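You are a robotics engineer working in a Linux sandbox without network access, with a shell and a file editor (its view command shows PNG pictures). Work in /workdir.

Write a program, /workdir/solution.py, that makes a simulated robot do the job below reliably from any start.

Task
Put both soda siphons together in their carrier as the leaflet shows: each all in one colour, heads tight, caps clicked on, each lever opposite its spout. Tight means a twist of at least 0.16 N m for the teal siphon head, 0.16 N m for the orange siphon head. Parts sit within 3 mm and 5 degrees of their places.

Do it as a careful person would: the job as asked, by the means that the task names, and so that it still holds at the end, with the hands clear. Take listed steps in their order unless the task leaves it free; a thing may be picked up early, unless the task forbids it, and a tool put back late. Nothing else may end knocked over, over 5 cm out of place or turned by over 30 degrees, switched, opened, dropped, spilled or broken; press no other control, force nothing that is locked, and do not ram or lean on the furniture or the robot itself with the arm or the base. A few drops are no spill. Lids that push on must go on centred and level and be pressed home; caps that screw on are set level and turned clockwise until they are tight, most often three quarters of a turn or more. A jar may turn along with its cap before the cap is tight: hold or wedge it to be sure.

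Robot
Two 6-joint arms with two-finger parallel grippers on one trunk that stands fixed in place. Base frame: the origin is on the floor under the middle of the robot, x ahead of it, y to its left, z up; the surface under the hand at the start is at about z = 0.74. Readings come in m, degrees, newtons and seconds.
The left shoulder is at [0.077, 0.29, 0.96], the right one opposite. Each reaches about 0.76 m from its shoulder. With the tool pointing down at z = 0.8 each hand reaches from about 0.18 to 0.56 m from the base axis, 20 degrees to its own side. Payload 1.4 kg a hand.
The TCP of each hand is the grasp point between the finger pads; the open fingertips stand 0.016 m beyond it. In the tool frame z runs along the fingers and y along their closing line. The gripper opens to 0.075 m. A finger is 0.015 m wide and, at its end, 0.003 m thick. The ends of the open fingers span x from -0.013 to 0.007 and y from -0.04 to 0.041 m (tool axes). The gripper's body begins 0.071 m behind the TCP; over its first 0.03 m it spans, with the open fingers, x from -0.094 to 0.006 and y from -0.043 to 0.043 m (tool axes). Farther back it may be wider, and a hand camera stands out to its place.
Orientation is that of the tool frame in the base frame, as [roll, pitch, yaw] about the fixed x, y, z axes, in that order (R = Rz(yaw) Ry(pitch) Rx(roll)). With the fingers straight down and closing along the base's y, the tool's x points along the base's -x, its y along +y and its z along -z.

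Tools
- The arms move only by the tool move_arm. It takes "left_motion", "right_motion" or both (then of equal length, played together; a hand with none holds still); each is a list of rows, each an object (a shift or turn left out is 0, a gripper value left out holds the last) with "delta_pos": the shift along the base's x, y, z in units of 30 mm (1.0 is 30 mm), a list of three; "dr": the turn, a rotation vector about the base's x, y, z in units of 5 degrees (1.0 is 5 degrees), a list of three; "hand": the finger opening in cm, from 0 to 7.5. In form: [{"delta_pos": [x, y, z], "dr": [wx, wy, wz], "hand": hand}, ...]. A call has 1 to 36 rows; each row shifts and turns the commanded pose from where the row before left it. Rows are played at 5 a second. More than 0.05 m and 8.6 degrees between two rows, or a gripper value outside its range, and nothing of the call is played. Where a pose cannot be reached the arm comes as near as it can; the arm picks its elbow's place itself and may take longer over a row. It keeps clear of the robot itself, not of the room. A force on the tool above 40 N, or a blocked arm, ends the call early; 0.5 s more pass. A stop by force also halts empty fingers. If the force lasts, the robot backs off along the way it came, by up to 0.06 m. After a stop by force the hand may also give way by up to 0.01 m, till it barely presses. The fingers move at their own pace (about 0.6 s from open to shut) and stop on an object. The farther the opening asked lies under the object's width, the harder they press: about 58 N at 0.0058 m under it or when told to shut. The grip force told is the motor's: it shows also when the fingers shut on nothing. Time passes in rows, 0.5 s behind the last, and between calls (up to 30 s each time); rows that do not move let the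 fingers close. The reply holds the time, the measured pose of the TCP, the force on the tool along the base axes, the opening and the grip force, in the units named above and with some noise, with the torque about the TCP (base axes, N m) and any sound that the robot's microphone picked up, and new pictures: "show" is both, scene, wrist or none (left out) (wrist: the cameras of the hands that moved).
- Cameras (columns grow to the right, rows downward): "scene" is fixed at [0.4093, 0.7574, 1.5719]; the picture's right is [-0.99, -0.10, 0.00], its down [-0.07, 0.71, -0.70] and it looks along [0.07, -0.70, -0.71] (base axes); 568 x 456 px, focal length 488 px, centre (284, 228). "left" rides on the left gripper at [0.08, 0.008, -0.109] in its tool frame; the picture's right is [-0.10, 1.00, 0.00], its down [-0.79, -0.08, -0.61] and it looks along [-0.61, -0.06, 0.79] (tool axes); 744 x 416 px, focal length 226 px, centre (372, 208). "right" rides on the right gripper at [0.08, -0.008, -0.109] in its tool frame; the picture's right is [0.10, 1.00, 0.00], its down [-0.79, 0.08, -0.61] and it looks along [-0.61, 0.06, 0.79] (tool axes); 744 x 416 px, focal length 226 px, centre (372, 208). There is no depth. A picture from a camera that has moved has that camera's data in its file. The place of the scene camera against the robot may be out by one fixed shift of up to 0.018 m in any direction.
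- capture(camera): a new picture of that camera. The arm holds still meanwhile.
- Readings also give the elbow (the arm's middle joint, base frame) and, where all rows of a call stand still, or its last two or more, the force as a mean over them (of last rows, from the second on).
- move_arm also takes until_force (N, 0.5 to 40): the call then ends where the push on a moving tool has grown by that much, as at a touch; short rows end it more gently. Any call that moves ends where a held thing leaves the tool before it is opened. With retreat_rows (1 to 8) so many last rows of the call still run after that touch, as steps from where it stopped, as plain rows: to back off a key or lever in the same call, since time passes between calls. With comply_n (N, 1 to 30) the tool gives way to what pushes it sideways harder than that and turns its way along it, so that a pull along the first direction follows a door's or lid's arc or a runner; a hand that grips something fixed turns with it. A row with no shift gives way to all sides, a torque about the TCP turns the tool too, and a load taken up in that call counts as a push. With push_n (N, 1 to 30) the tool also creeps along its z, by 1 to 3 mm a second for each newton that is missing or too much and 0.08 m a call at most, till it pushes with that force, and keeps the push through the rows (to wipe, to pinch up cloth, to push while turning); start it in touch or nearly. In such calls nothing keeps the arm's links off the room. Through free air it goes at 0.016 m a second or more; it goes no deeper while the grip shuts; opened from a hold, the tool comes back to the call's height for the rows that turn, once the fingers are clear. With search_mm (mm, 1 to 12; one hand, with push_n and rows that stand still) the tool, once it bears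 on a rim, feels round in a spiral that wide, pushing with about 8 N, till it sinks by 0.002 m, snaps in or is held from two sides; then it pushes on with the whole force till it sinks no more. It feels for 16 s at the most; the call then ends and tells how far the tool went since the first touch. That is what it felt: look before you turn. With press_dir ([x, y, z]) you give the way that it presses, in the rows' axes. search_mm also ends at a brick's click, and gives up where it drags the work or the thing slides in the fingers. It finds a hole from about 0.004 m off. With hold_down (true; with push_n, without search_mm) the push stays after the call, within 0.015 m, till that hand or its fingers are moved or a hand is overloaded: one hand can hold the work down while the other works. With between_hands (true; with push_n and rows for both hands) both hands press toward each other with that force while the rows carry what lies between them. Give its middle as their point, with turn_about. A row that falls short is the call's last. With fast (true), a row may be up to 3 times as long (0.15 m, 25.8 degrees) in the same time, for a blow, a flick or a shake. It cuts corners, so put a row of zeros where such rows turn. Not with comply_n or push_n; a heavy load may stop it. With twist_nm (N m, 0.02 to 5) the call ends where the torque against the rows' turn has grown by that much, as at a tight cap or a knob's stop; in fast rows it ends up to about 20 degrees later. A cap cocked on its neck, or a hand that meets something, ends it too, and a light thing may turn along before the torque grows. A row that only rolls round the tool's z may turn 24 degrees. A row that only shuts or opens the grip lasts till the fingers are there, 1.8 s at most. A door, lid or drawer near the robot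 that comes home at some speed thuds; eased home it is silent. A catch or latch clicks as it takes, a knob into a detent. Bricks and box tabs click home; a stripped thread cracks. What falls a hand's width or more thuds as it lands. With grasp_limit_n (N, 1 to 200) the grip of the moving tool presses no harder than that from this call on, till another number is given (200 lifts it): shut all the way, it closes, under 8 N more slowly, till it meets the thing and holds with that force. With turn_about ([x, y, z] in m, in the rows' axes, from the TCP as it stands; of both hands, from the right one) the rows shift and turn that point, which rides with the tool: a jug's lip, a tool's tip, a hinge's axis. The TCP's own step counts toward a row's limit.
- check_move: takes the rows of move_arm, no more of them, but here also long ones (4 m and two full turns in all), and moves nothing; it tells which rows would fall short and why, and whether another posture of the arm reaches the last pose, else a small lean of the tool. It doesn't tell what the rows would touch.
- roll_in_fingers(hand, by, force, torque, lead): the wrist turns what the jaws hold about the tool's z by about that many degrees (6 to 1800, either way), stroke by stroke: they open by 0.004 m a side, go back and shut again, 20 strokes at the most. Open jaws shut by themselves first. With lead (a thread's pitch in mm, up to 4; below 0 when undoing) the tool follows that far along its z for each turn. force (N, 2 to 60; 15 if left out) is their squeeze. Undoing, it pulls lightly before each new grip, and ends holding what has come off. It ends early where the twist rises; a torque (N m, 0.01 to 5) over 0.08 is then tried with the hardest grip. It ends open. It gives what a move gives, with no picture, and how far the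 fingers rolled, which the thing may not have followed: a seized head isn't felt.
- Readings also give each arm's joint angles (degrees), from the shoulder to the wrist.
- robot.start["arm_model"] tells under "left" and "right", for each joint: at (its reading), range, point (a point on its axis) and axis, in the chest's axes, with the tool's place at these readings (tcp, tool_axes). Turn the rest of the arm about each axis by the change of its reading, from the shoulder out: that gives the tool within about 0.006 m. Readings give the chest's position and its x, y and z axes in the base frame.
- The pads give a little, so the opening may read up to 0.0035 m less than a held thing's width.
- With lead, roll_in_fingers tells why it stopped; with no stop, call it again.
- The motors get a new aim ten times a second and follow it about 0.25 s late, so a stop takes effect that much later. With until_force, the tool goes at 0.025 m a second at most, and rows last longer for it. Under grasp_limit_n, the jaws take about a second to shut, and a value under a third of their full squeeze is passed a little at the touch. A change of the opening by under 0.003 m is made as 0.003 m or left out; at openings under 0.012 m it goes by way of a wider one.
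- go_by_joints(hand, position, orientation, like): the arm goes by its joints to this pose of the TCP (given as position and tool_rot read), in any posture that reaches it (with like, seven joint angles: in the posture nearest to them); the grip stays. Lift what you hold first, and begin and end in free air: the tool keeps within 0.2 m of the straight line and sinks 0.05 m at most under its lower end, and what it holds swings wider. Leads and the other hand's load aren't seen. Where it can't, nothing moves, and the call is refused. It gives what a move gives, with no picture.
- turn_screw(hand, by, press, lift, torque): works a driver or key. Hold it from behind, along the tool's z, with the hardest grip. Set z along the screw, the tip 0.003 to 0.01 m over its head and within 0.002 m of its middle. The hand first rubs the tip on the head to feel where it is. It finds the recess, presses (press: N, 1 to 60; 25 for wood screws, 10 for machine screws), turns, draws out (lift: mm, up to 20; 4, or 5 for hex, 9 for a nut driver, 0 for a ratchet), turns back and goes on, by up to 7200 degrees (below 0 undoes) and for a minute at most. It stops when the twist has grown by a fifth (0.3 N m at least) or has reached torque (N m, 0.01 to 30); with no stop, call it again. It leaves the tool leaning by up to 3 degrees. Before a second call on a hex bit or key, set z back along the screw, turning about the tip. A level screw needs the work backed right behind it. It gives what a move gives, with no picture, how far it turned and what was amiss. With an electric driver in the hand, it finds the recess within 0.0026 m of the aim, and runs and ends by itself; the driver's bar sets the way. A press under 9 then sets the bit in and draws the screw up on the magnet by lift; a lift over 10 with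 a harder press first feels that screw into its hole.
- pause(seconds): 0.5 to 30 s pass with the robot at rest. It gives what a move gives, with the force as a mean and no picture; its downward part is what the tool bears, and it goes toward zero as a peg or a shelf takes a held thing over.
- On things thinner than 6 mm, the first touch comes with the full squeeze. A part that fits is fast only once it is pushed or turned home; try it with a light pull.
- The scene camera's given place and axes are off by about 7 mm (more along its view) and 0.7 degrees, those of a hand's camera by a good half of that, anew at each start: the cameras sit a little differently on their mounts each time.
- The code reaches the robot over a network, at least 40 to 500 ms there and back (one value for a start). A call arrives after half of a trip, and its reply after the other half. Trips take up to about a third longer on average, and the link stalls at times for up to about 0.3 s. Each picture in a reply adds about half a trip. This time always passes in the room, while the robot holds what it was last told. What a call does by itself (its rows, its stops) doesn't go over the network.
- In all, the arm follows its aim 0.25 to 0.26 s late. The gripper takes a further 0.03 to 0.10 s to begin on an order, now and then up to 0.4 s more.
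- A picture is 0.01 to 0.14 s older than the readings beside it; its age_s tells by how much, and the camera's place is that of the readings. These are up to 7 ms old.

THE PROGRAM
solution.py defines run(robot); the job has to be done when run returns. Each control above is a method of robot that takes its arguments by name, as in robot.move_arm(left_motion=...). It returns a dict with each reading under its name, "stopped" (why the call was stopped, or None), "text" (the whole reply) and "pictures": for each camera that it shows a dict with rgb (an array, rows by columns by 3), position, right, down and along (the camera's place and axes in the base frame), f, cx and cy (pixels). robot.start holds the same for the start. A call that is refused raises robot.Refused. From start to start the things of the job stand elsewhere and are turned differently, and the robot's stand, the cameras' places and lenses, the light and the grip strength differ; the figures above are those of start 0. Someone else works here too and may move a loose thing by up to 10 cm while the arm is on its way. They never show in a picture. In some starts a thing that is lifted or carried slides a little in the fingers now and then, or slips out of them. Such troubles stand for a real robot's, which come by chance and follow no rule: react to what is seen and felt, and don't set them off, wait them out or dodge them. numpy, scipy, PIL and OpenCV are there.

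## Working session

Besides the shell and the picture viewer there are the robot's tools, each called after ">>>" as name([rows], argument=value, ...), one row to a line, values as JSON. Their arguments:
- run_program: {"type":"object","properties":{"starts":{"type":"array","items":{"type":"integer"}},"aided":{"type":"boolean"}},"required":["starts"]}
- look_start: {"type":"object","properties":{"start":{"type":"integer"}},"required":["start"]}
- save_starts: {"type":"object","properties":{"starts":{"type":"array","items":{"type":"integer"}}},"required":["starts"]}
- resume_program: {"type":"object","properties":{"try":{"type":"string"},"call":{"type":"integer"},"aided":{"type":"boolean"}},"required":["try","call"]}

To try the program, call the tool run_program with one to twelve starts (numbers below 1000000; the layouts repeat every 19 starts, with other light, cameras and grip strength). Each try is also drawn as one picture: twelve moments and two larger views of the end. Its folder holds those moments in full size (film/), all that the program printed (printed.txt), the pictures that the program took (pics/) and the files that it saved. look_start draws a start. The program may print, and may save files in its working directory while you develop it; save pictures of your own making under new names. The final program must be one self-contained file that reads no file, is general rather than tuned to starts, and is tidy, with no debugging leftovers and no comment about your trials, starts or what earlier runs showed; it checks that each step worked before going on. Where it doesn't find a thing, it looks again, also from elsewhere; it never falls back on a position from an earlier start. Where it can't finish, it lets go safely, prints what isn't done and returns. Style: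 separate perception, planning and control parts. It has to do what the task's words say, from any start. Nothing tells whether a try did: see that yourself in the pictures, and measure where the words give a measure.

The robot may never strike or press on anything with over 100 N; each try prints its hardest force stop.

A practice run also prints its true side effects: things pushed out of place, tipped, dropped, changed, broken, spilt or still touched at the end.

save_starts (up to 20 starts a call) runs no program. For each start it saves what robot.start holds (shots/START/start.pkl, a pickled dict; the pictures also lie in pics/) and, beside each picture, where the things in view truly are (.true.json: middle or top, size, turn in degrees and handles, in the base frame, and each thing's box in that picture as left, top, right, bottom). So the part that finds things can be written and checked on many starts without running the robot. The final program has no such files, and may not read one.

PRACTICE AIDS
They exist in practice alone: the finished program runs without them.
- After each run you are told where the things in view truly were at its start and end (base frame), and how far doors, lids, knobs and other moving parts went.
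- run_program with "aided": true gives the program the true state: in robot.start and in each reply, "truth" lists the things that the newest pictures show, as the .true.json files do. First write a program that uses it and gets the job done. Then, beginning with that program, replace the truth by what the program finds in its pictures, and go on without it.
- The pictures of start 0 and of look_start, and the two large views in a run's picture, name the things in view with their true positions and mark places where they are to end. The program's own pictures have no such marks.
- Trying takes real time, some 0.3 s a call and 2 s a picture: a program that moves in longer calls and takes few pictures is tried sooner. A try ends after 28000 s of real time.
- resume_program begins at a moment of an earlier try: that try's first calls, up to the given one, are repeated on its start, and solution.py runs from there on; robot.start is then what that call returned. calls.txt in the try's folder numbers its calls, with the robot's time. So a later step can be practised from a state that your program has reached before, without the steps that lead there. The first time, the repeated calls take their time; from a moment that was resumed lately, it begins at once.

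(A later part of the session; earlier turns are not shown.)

```bash
cd /workdir && wc -l src/*.py && cat src/plan.py
```

```text
   204 src/control.py
   181 src/debug.py
   190 src/find.py
   185 src/geometry.py
   670 src/job.py
    69 src/parts.py
   421 src/plan.py
   139 src/shapes.py
   182 src/view.py
   443 src/world.py
  2684 total
# ======================================================================================
# Planning: free space
# ======================================================================================

PARKED = np.array([0, -20, 105, 55, 0, 0]) * DEG


def balls(points, radius):
    return np.column_stack([points, np.full(len(points), radius)])


# The arm as balls (middle, radius); parts far from the fingertips are given some room to spare.
LINK_BALLS = [(joint, balls(np.linspace(a, b, 2 + int(norm(np.subtract(b, a)) / 35)) * MM, (radius + 8) * MM))
              for joint, a, b, radius in RODS]
BODY_BALLS = np.vstack([balls(thin_out(np.minimum(PALM.skin, (9, 9, -0.071)), 0.018), 9 * MM), balls(thin_out(CAMERA_BODY.skin, 0.009), 3 * MM)])
FINGER_SKIN = FINGERS[1].skin
FINGER_BALLS = np.vstack([balls(thin_out(FINGER_SKIN[FINGER_SKIN[:, 2] > -0.015], 0.004), 0),
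                          balls(thin_out(FINGER_SKIN[FINGER_SKIN[:, 2] <= -0.015], 0.012), 3 * MM)])


def hand_balls(gap):
    finger = FINGER_BALLS + (0, gap / 2, 0, 0)
    return np.vstack([BODY_BALLS, finger, finger * (1, -1, 1, 1)])


def room_distance(points):
    """The distance to the table and the robot's own stand."""
    x, y, z = np.moveaxis(points, -1, 0)
    stand = np.max([x - 0.17, abs(y) - 0.45, z - 0.885], 0)
    return np.min([z - TABLE, stand, np.hypot(x + 0.07, y) - 0.06], 0)


def obstacles_for(world, hand, but=()):
    """The wall and the things that a hand doesn't carry, as (shape, pose, margin)."""
    return [(WALL, shift(y=world.table_edge), 0)] + [(thing.shape, thing.T, 0.01 if thing is world.leaflet else 0)
                                                     for thing in world.known() if thing not in but and not thing.rides_on(hand)]


def clearance(hand, readings, gap, obstacles, load=None):
    """How far the arm and its load keep from everything at each of these readings, up to 4 cm."""
    on_tool = hand_balls(gap)
    if load is not None:
        on_tool = np.vstack([on_tool, balls(carry(inverse(hand.T) @ load.T, thin_out(load.shape.skin, 0.008)), 0)])
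    frames, groups = hand.frames(readings), [*LINK_BALLS, (6, on_tool)]
    points = np.concatenate([carry(frames[:, joint], own[:, :3]) for joint, own in groups], 1)
    radii = np.broadcast_to(np.concatenate([own[:, 3] for _, own in groups]), points.shape[:2])
    gaps = np.minimum(room_distance(points) - radii, 0.04)
    for shape, T, margin in obstacles:
        offsets = points - carry(T, shape.middle)
        near = np.einsum('...i,...i', offsets, offsets) < (shape.radius + margin + radii + gaps) ** 2
        if near.any():
            gaps[near] = np.minimum(gaps[near], shape.distance(carry(inverse(T), points[near])) - radii[near] - margin)
    return gaps.min(1)


def strain(readings, margin=3 * DEG):
    """How awkward postures are; infinite out of reach."""
    room = np.nan_to_num(np.minimum(readings - JOINT_LOW, JOINT_HIGH - readings), nan=0.0)
    cost = (np.maximum(1 - room / (25 * DEG), 0) ** 2).sum(-1) * 2 + (readings[..., 4] / (80 * DEG)) ** 2
    return np.where(room.min(-1) > margin, cost, np.inf)


def span(a, b):
    """About how far the hand travels between two postures."""
    return norm((b - a) * (0.55, 0.55, 0.45, 0.27, 0.22, 0.12), axis=-1)


def find_route(world, hand, goal, gap):
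    """Postures that lead from the present one to the goal by free straight lines, or None."""
    obstacles, load = obstacles_for(world, hand) + world.other(hand).bodies(), world.load_of(hand)
    ends = np.array([hand.reading, goal])
    at_ends = clearance(hand, ends, gap, obstacles, load)

    def free(a, b, ample):
        path = np.linspace(a, b, 2 + int(span(a, b) / 0.012))
        need = np.minimum((at_ends[:, None] - 2 * MM + 8 * ample * span(ends[:, None], path)).min(0), ample)
        return (clearance(hand, path, gap, obstacles, load) >= need).all()

    tools = hand.frames(ends)[:, 6]
    inward = unit((hand.foot.T[:3, 3] - tools[:, :3, 3]) * (1, 1, 0))
    nodes = np.vstack([ends, *(hand.readings_for(pose(back * inward + up * UP) @ tools)
                               for up in (0.04, 0.1, 0.18) for back in (0, 0.08, 0.18)),
                       *(ends - (0, lift * DEG, 0, 0, 0, 0) for lift in (12, 30))])
    chance, centres = np.random.default_rng(0), np.vstack([ends, (ends.mean(0) + PARKED) / 2])
    for extra, ample in ((0, 0.025), (25, 0.025), (10, 0.012)):
        nodes = np.vstack([nodes, chance.normal(np.repeat(centres, extra, 0), 18 * DEG)])
        nodes = np.vstack([ends, nodes[2:][np.isfinite(strain(nodes[2:]))]])
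        lengths, checked = span(nodes[:, None], nodes) + 0.05, set()
        while True:
            distances, before = dijkstra(lengths, indices=1, return_predecessors=True)
            if np.isinf(distances[0]):
                break
            chain = [0]
            while chain[-1] != 1:
                chain.append(before[chain[-1]])
            blocked = next((pair for pair in zip(chain, chain[1:])
                            if pair not in checked and (checked.add(pair) or not free(*nodes[list(pair)], ample))), None)
            if blocked is None:
                return nodes[chain[1:]]
            lengths[blocked] = lengths[blocked[::-1]] = np.inf
    return None


def parking_posture(world, hand):
    """A posture drawn back from the work, and turned outward as far as the wall leaves room."""
    postures = PARKED + np.outer(np.arange(25, -6, -5) * DEG * np.sign(FEET[hand.side][1]), np.eye(6)[0])
    return postures[np.argmax(clearance(hand, postures, 0.075, obstacles_for(world, hand)))]


def find_viewpoint(world, hand, points, across=None, also_clear=(), through=(), nearest=0.19, least_drop=0.0, chance=None):
    """A posture from which the hand's camera has the points in plain sight, best square to the direction `across`.

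    With `chance`, a random generator, it isn't always the same one.
    """
    target, mount = points.mean(0), inverse(hand.T) @ hand.camera.T
    bearing, drop, distance, aside = np.array(list(itertools.product(
        np.arange(-120, 121, 12) * DEG, np.array([15, 27, 40, 55, 70]) * DEG, nearest * np.array([1, 1.25, 1.6, 2.1]),
        np.array([-30, 0, 30]) * DEG))).T
    sights = np.column_stack([np.cos(bearing) * np.cos(drop), np.sin(bearing) * np.cos(drop), -np.sin(drop)])
    tools = tool_pose(target - distance[:, None] * sights, bearing + aside, 75 * DEG - drop) @ pose(-mount[:3, 3])
    readings = hand.readings_for(tools)
    costs = strain(readings) / 2 + 2 * distance / nearest + span(hand.reading, readings) + abs(aside) / 2 + drop
    costs += 12 * np.maximum(least_drop - drop, 0) + (0 if chance is None else chance.normal(0, 0.7, len(costs)))
    if across is not None:
        costs += 6 * (sights @ across) ** 2
    bodies, opaque = (obstacles_for(world, hand, but) + world.other(hand).bodies() for but in ((), through))
    for k in np.argsort(costs)[:min(300, np.isfinite(costs).sum())]:
        eye = (tools[k] @ mount)[:3, 3]
        hidden = np.any([shape.hides(carry(inverse(T), points), carry(inverse(T), eye), margin) for shape, T, margin in opaque], 0)
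        if hidden.mean() < 0.3 and clearance(hand, readings[[k]], hand.gap, bodies + list(also_clear))[0] > 0.02:
            return readings[k]
    return None


# ======================================================================================
# Planning: grasps, and places to take hold anew
# ======================================================================================

# Bands to grip, the better one first: the heights that the fingers keep between, the width, and
# the z on the pads at which the part's axis passes (all in mm).
BANDS = {'bottle': [(118, 137, 31.6, 3)], 'seal': [(7.5, 15, 27, 10)], 'tube': [(131, 142, 18, 9), (95, 126, 8, 12)],
         'head': [(38, 47, 33.2, 9), (6, 29, 41.4, 6)], 'pin': [(21, 32, 15.6, 10)], 'cap': [(4, 22, 33.6, 6)]}
SPINS, LEANS = np.arange(0, 360, 15) * DEG, np.arange(-180, 180, 7.5) * DEG
OPENING = 0.016


@functools.cache
def grasps_of(kind):
    """The ways to hold a kind of part: the tool's poses in the part's frame, the widths and what each costs."""
    shape, grasps = part_shape(kind, ''), []
    tip = np.array([(FINGER_NEAR, 0, 16), (-4.4, 0, 16), (-9.7, 0, 12), (-16, 0, 3)]) * MM
    for (rank, band), lean in itertools.product(enumerate(BANDS[kind]), LEANS):
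        low, high, width, depth = np.multiply(band, MM)
        G = tool_pose((0, 0, 0), 0, lean) @ shift(MM, 0, -depth)
        heights = carry(G, tip)[:, 2]
        G = shift(z=low - heights.min() if abs(lean) < 91 * DEG else high - heights.max()) @ G
        axis = np.outer(np.arange(low, high, MM / 2), UP)
        touch = (FINGERS[1].distance(carry(inverse(G), axis) + (0, MM, 0)) < 0).sum() * MM / 2
        spun = turn('z', SPINS[:1 if kind in ROUND else None]) @ G
        hand = np.vstack([hand_balls(width + 0.004), hand_balls(width + OPENING)[len(BODY_BALLS):]])
        gaps = (shape.distance(carry(spun, hand[:, :3])) - hand[:, 3]).min(1)
        metal = np.min([solid.distance(carry(spun, hand[:, :3])).min(1) for solid in shape.solids[1:]] + [np.ones(len(spun))], 0)
        if touch > 3.5 * MM:
            costs = 0.5 * rank + 3 * MM / touch + np.maximum(1 - metal / 0.008, 0) ** 2
            grasps += [(T, width, cost) for T, gap, cost in zip(spun, gaps, costs) if gap > 1.2 * MM]
    return [np.array(column) for column in zip(*grasps)]


@functools.cache
def pinches_of(kind):
    """Makeshift grasps, in the same form: the fingertips pinch two spots of the skin that are about opposite."""
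    shape = part_shape(kind, '')
    ends = []
    for solid in shape.solids:
        spots = thin_out(solid.skin, shape.radius / 14)
        normals = unit(np.column_stack([solid.distance(spots + step) - solid.distance(spots - step) for step in np.eye(3) * 1.2 * MM]))
        chords = spots[:, None] - spots
        square = (unit(chords) * normals[:, None]).sum(2)
        square, widths = np.minimum(square, square.T), norm(chords, axis=2)
        i, j = np.nonzero((square > 0.85) & (widths > 2.5 * MM) & (widths < 0.062))
        ends.append(np.column_stack([spots[i], spots[j], square[i, j]]))
    ends = np.vstack(ends)
    a, b, square = np.split(ends[np.argsort(-ends[:, 6])], [3, 6], 1)
    unlike = np.unique(np.hstack([(a + b) * 3 / shape.radius, unit(a - b) * 5]).round(), axis=0, return_index=True)[1]
    middles, widths = (a + b)[unlike] / 2, norm(a - b, axis=1)[unlike]
    frames = np.array([along(middle, spot) for middle, spot in zip(middles, a[unlike])]) @ turn('x', math.pi / 2)
    costs = 10 * (1 - square[unlike, 0]) + norm(middles - shape.solids[0].skin.mean(0), axis=1) / shape.radius
    leans = turn('y', np.arange(0, 360, 4) * DEG) @ shift(MM, 0, -0.0115)
    return (frames[:, None] @ leans).reshape(-1, 4, 4), np.repeat(widths, len(leans)), np.repeat(costs, len(leans))


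def free_spots(world, part):
    """Places on the table, within easy reach, with room for a part and a hand around it."""
    spots = np.array(list(itertools.product(np.arange(0.3, 0.53, 0.025), np.arange(max(-0.5, world.table_edge + 0.12), 0.45, 0.025),
                                             [TABLE + 0.01])))
    room = np.min([thing.shape.distance(carry(inverse(thing.T), spots)) for thing in world.known() if thing is not part], 0)
    chosen = []
    for k in np.argsort(-np.minimum(room, 0.12) + 0.01 * abs(spots[:, 1])):
        if room[k] > part.shape.radius / 2 + 0.035 and all(norm(spots[k] - other) > 0.07 for other in chosen):
            chosen.append(spots[k])
    return chosen[:12]


def table_poses(world, part):
    """For each free spot and way to rest there, the poses of the part that look alike."""
    rests = []
    for lean, spins in RESTS[part.kind]:
        if lean == 0 or part.kind in ('head', 'tube') or part.upset and part.T[2, 2] < math.cos(lean * DEG) + 0.5:
            yaws = SPINS[:1] if lean == 0 and part.kind in ROUND else SPINS[::2]
            rests += [turn('z', yaw) @ resting(part.shape, lean, spin) for spin in spins or [0] for yaw in yaws]
    return [shift(*spot[:2]) @ rest @ alike(part) for spot in free_spots(world, part) for rest in rests]


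def alike(part):
    return turn('z', SPINS[:None if part.kind in ROUND else 1])


class Leg:
    """One hand at one place of a part: the part's pose, the tool's pose on it, and the width there."""

    def __init__(self, hand, place, grasp, width, rise, at_goal=False, makeshift=False):
        self.hand, self.place, self.grasp, self.width, self.rise = hand, place, grasp, width, rise
        self.at_goal, self.makeshift = at_goal, makeshift

    @property
    def tool(self):
        return self.place @ self.grasp

    def crowding(self, world, part, also_clear):
        """A cost for how near the hand comes to things on its way down and up."""
        readings = self.hand.readings_for(shift(z=np.linspace(0.004, self.rise, 5)) @ self.tool)
        obstacles = [*obstacles_for(world, self.hand, [part]), *also_clear, (part.shape, self.place, -MM if self.makeshift else -3 * MM)]
        room = min(clearance(self.hand, readings, self.width + OPENING, obstacles))
        return 3 * max(1 - room / 0.008, 0) ** 2 if room > 0.002 else math.inf


def awkwardness(hand, tools, rises):
    """The mean strain at tool poses and so high above them."""
    costs = strain(hand.readings_for(tools))
    near = np.isfinite(costs)
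    costs[near] += strain(hand.readings_for(shift(z=np.broadcast_to(rises, len(tools))[near]) @ tools[near]))
    return costs / 2


def makeshift_leg(world, part, also_clear=(), rise=0.045):
    """Any way to get hold of a part that lies too awkwardly for a proper grasp, or None."""
    grasps, widths, costs = pinches_of(part.kind)
    ups = (part.T[2] @ grasps)[:, None]
    skin = hand_balls(0.0)[::3]
    lowest = (ups[..., :3] @ skin[:, :3].T - skin[:, 3]).min(2)[:, 0] + ups[:, 0, 3]
    fit = np.nonzero((ups[:, 0, 2] < 0) & (lowest > TABLE))[0]
    hands, options = list(world.hands.values()), []
    totals = np.array([awkwardness(hand, part.T @ grasps[fit], rise) + costs[fit] + 3 * ups[fit, 0, 1] ** 2 for hand in hands])
    for side, k in np.array(np.unravel_index(np.argsort(totals, None), totals.shape)).T[:min(4000, np.isfinite(totals).sum())]:
        leg = Leg(hands[side], part.T, grasps[fit[k]], widths[fit[k]], rise, makeshift=True)
        if part.shape.distance(carry(leg.grasp, hand_balls(leg.width + 3 * MM)[:, :3])).min() > 0:
            options.append((totals[side, k] + leg.crowding(world, part, also_clear), leg))
            if totals[side, k] > min(cost for cost, _ in options):
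                break
    cost, leg = min(options, key=lambda option: option[0], default=(math.inf, None))
    return leg if cost < math.inf else None


def find_drag(world, part, length=0.05, rise=0.03):
    """Where a shut hand's fingertip can press on a part's top, and the way to draw it to more room or easier reach; or None."""
    skin = carry(part.T, part.shape.solids[0].skin)
    top, obstacles = skin[skin[:, 2] > skin[:, 2].max() - MM].mean(0), obstacles_for(world, None, [part])

    def room(points):
        return np.min([shape.distance(carry(inverse(T), points)) for shape, T, _ in obstacles])

    options = []
    for hand, way in itertools.product(world.hands.values(), turn('z', SPINS)[:, :3, 0]):
        if room(skin[::5] + way * np.linspace(0.01, length, 5)[:, None, None]) > min(room(skin), 0.005):
            end, rolling = top + way * length, np.cross(part.T[:3, 2], way)[2]
            options.append((max(norm((end - hand.foot.T[:3, 3])[:2]), 0.55) - min(room(end[None]), 0.07) + 0.03 * rolling ** 2, hand, way))
    tips = hand_balls(0.0)[:, :3][hand_balls(0.0)[:, 2] > 0.012]
    asides, leans, rolls = np.array(list(itertools.product(range(-30, 31, 15), range(10, 76, 5), range(-105, 106, 15)))).T * DEG
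    for _, hand, way in sorted(options, key=lambda option: option[0])[:12]:
        tools = tool_pose((0, 0, 0), heading(top - hand.foot.T[:3, 3]) + asides, leans, rolls)
        ends = carry(tools, tips)
        tools = pose(top - 0.004 * way + MM * UP - ends[range(len(ends)), ends[..., 2].argmin(1)]) @ tools
        paths = hand.readings_for(pose([rise * UP, 0 * UP, way * length / 2, way * length, way * length + rise * UP]) @ tools[:, None])
        costs = strain(paths).max(1) + 0.5 * (tools[:, 2, 0] ** 2 + asides ** 2)
        for k in np.argsort(costs)[:min(150, np.isfinite(costs).sum())]:
            if (clearance(hand, paths[k], 0.0, obstacles).min() > 0.005
                    and clearance(hand, paths[k, :2], 0.0, [(part.shape, part.T, 0)]).min() > -MM):
                return Leg(hand, part.T, inverse(part.T) @ tools[k], -OPENING, rise), way * length
    return None


class Transfer:
    """The ways to bring a part from where it is (station 0) to its goal (station 1), perhaps by stations on the table."""
    REGRASP = 4.0

    def __init__(self, world, part, goals, rises, tables=(), also_clear=()):
        self.world, self.part, self.hands, self.also_clear = world, part, list(world.hands.values()), list(also_clear)
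        self.grasps, self.widths, grasp_costs = grasps_of(part.kind)
        self.held = None
        if part.parent in self.hands:
            self.grasps = np.concatenate([self.grasps, [inverse(part.T) @ part.parent.T]])
            self.widths, grasp_costs = np.append(self.widths, part.parent.gap), np.append(grasp_costs, 0)
            self.held = 2 * (len(self.grasps) - 1) + self.hands.index(part.parent)
        stations = [(part.T @ alike(part))[:None if self.held is None else 0], goals, *tables]
        self.places, self.stations = np.concatenate(stations), np.repeat(range(len(stations)), [len(own) for own in stations])
        self.rises = np.append(rises, np.full(len(tables), 0.045))[self.stations]

        ups = self.places[:, 2, :3]
        slant, pitch = ups @ self.grasps[:, :3, 1].T, ups @ self.grasps[:, :3, 2].T
        camera_low = self.places[:, 2, 3:] + ups @ carry(self.grasps, (0.09, 0, -0.102)).T
        level = (abs(slant) < np.where(abs(ups[:, 2:]) < 0.5, 0.75, 0.2)) | (np.arange(len(self.grasps)) >= len(grasps_of(part.kind)[0]))
        place, grasp = np.nonzero(level & (pitch < 0.1) & (camera_low > TABLE + 0.005))
        costs = grasp_costs[grasp] / 2 + 5 * slant[place, grasp] ** 2 + 0.4 * (1 + pitch[place, grasp])
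        batches = [(place[batch], grasp[batch]) for batch in np.array_split(np.arange(len(place)), 1 + len(place) // 20000)]
        costs = np.column_stack([costs + np.concatenate([awkwardness(hand, self.places[p] @ self.grasps[g], self.rises[p]) for p, g in batches])
                                 for hand in self.hands])
        edge, side = np.nonzero(np.isfinite(costs))
        self.place, self.hold, self.cost = place[edge], 2 * grasp[edge] + side, costs[edge, side]
        self.station, self.checked = self.stations[self.place], np.zeros(len(edge), bool)

    def leg(self, edge):
        place, (grasp, side) = self.place[edge], divmod(self.hold[edge], 2)
        return Leg(self.hands[side], self.places[place], self.grasps[grasp], self.widths[grasp], self.rises[place], self.station[edge] == 1)

    def check(self, edge):
        self.cost[edge] += self.leg(edge).crowding(self.world, self.part, self.also_clear)
        self.checked[edge] = True

    def easiest_take(self):
        """The easiest way to get hold of the part where it is, or None."""
        edges = np.nonzero(self.station == 0)[0]
        while np.isfinite(self.cost[edges]).any():
            edge = edges[self.cost[edges].argmin()]
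            if self.checked[edge]:
                return self.leg(edge)
            self.check(edge)
        return None

    def best_leg(self):
        """What to do next on the cheapest way: where to take the part, or where to put it if it is held."""
        while True:
            left = np.full(self.stations.max() + 2, np.inf)
            left[1] = 0
            for _ in range(4):
                putting, onward = self.cost + left[self.station], np.full(2 * len(self.grasps), np.inf)
                np.minimum.at(onward, self.hold, putting)
                taking = np.where(self.hold == self.held, np.inf, self.cost + onward[self.hold] + self.REGRASP)
                np.minimum.at(left, self.station, taking)
            chain, options = [], np.nonzero(self.station == 0 if self.held is None else self.hold == self.held)[0]
            holding = self.held is not None
            while not (chain and self.station[chain[-1]] == 1):
                totals = (self.cost + left[self.station] if holding else taking)[options]
                if not np.isfinite(totals).any() or len(chain) > 10:
                    return None
                chain.append(options[totals.argmin()])
                if not self.checked[chain[-1]]:
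                    ranked = options[np.argsort(totals)[:np.isfinite(totals).sum()]]
                    for edge in ranked[~self.checked[ranked]][:6]:
                        self.check(edge)
                    break
                options = np.nonzero(self.station == self.station[chain[-1]] if holding else self.hold == self.hold[chain[-1]])[0]
                holding = not holding
            else:
                self.chain, self.total = chain, sum(self.cost[chain])
                return self.leg(chain[0])


def any_take(world, part, also_clear=()):
    """A way to get hold of a part on the table, a proper one if there is one; or None."""
    return (Transfer(world, part, part.T[None], (0.045, 0.045), also_clear=also_clear).easiest_take()
            or makeshift_leg(world, part, also_clear))


def next_leg(world, part, goals, rises):
    """The next leg of a part's way; straight to the goal unless that is too awkward."""
    direct = Transfer(world, part, goals, rises)
    if direct.held is None and direct.easiest_take() is None:
        return None
    leg = direct.best_leg()
    if leg is not None and direct.total < Transfer.REGRASP + 2:
        return leg
    return Transfer(world, part, goals, rises, table_poses(world, part)).best_leg()


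# ======================================================================================
# Planning: turning a head on its bottle
# ======================================================================================

class Sweep:
    """A hand that grips a head from the side, just above its spout, and swings about its axis between two bearings."""
    LEAN, LOWEST, OPEN = 75 * DEG, 0.041, 0.047

    def __init__(self, head, hand, first=0.0, last=0.0):
        self.head, self.hand, self.first, self.last = head, hand, first, last

    def tool(self, bearing, lift=0.0):
        grasp = tool_pose((0, 0, 0), 0, self.LEAN) @ shift(MM, 0, -0.009)
        height = self.LOWEST + lift - carry(grasp, (FINGER_NEAR * MM, 0, 0.016))[2]
        return pose(self.head.T[:3, 3]) @ turn('z', bearing) @ shift(z=height) @ grasp

    def bearing(self):
        return heading(self.hand.T[:2, 2])


def find_sweep(world, head):
    """The widest easy swing that either hand can make about a head, or None."""
    bearings, options = np.arange(110, -111, -5) * DEG, []
    for hand in world.hands.values():
        sweep = Sweep(head, hand)
        readings = hand.readings_for(sweep.tool(bearings, -0.004))
        costs = np.maximum(strain(readings), strain(hand.readings_for(sweep.tool(bearings, 0.035))))
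        reached = np.isfinite(costs)
        if reached.any():
            room = clearance(hand, readings[reached], Sweep.OPEN, obstacles_for(world, hand, [head]))
            costs[reached] += np.where(room > 0.012, 0, np.inf)
        for first, steps in itertools.product(range(len(bearings)), range(6, 25)):
            if first + steps < len(bearings):
                worst = costs[first:first + steps + 1].max()
                options.append((steps / 24 - 0.2 * worst - 1.5 * max(worst - 0.8, 0), hand, bearings[first], bearings[first + steps]))
    worth, *sweep = max(options, key=lambda option: option[0])
    return Sweep(head, *sweep) if np.isfinite(worth) else None
```

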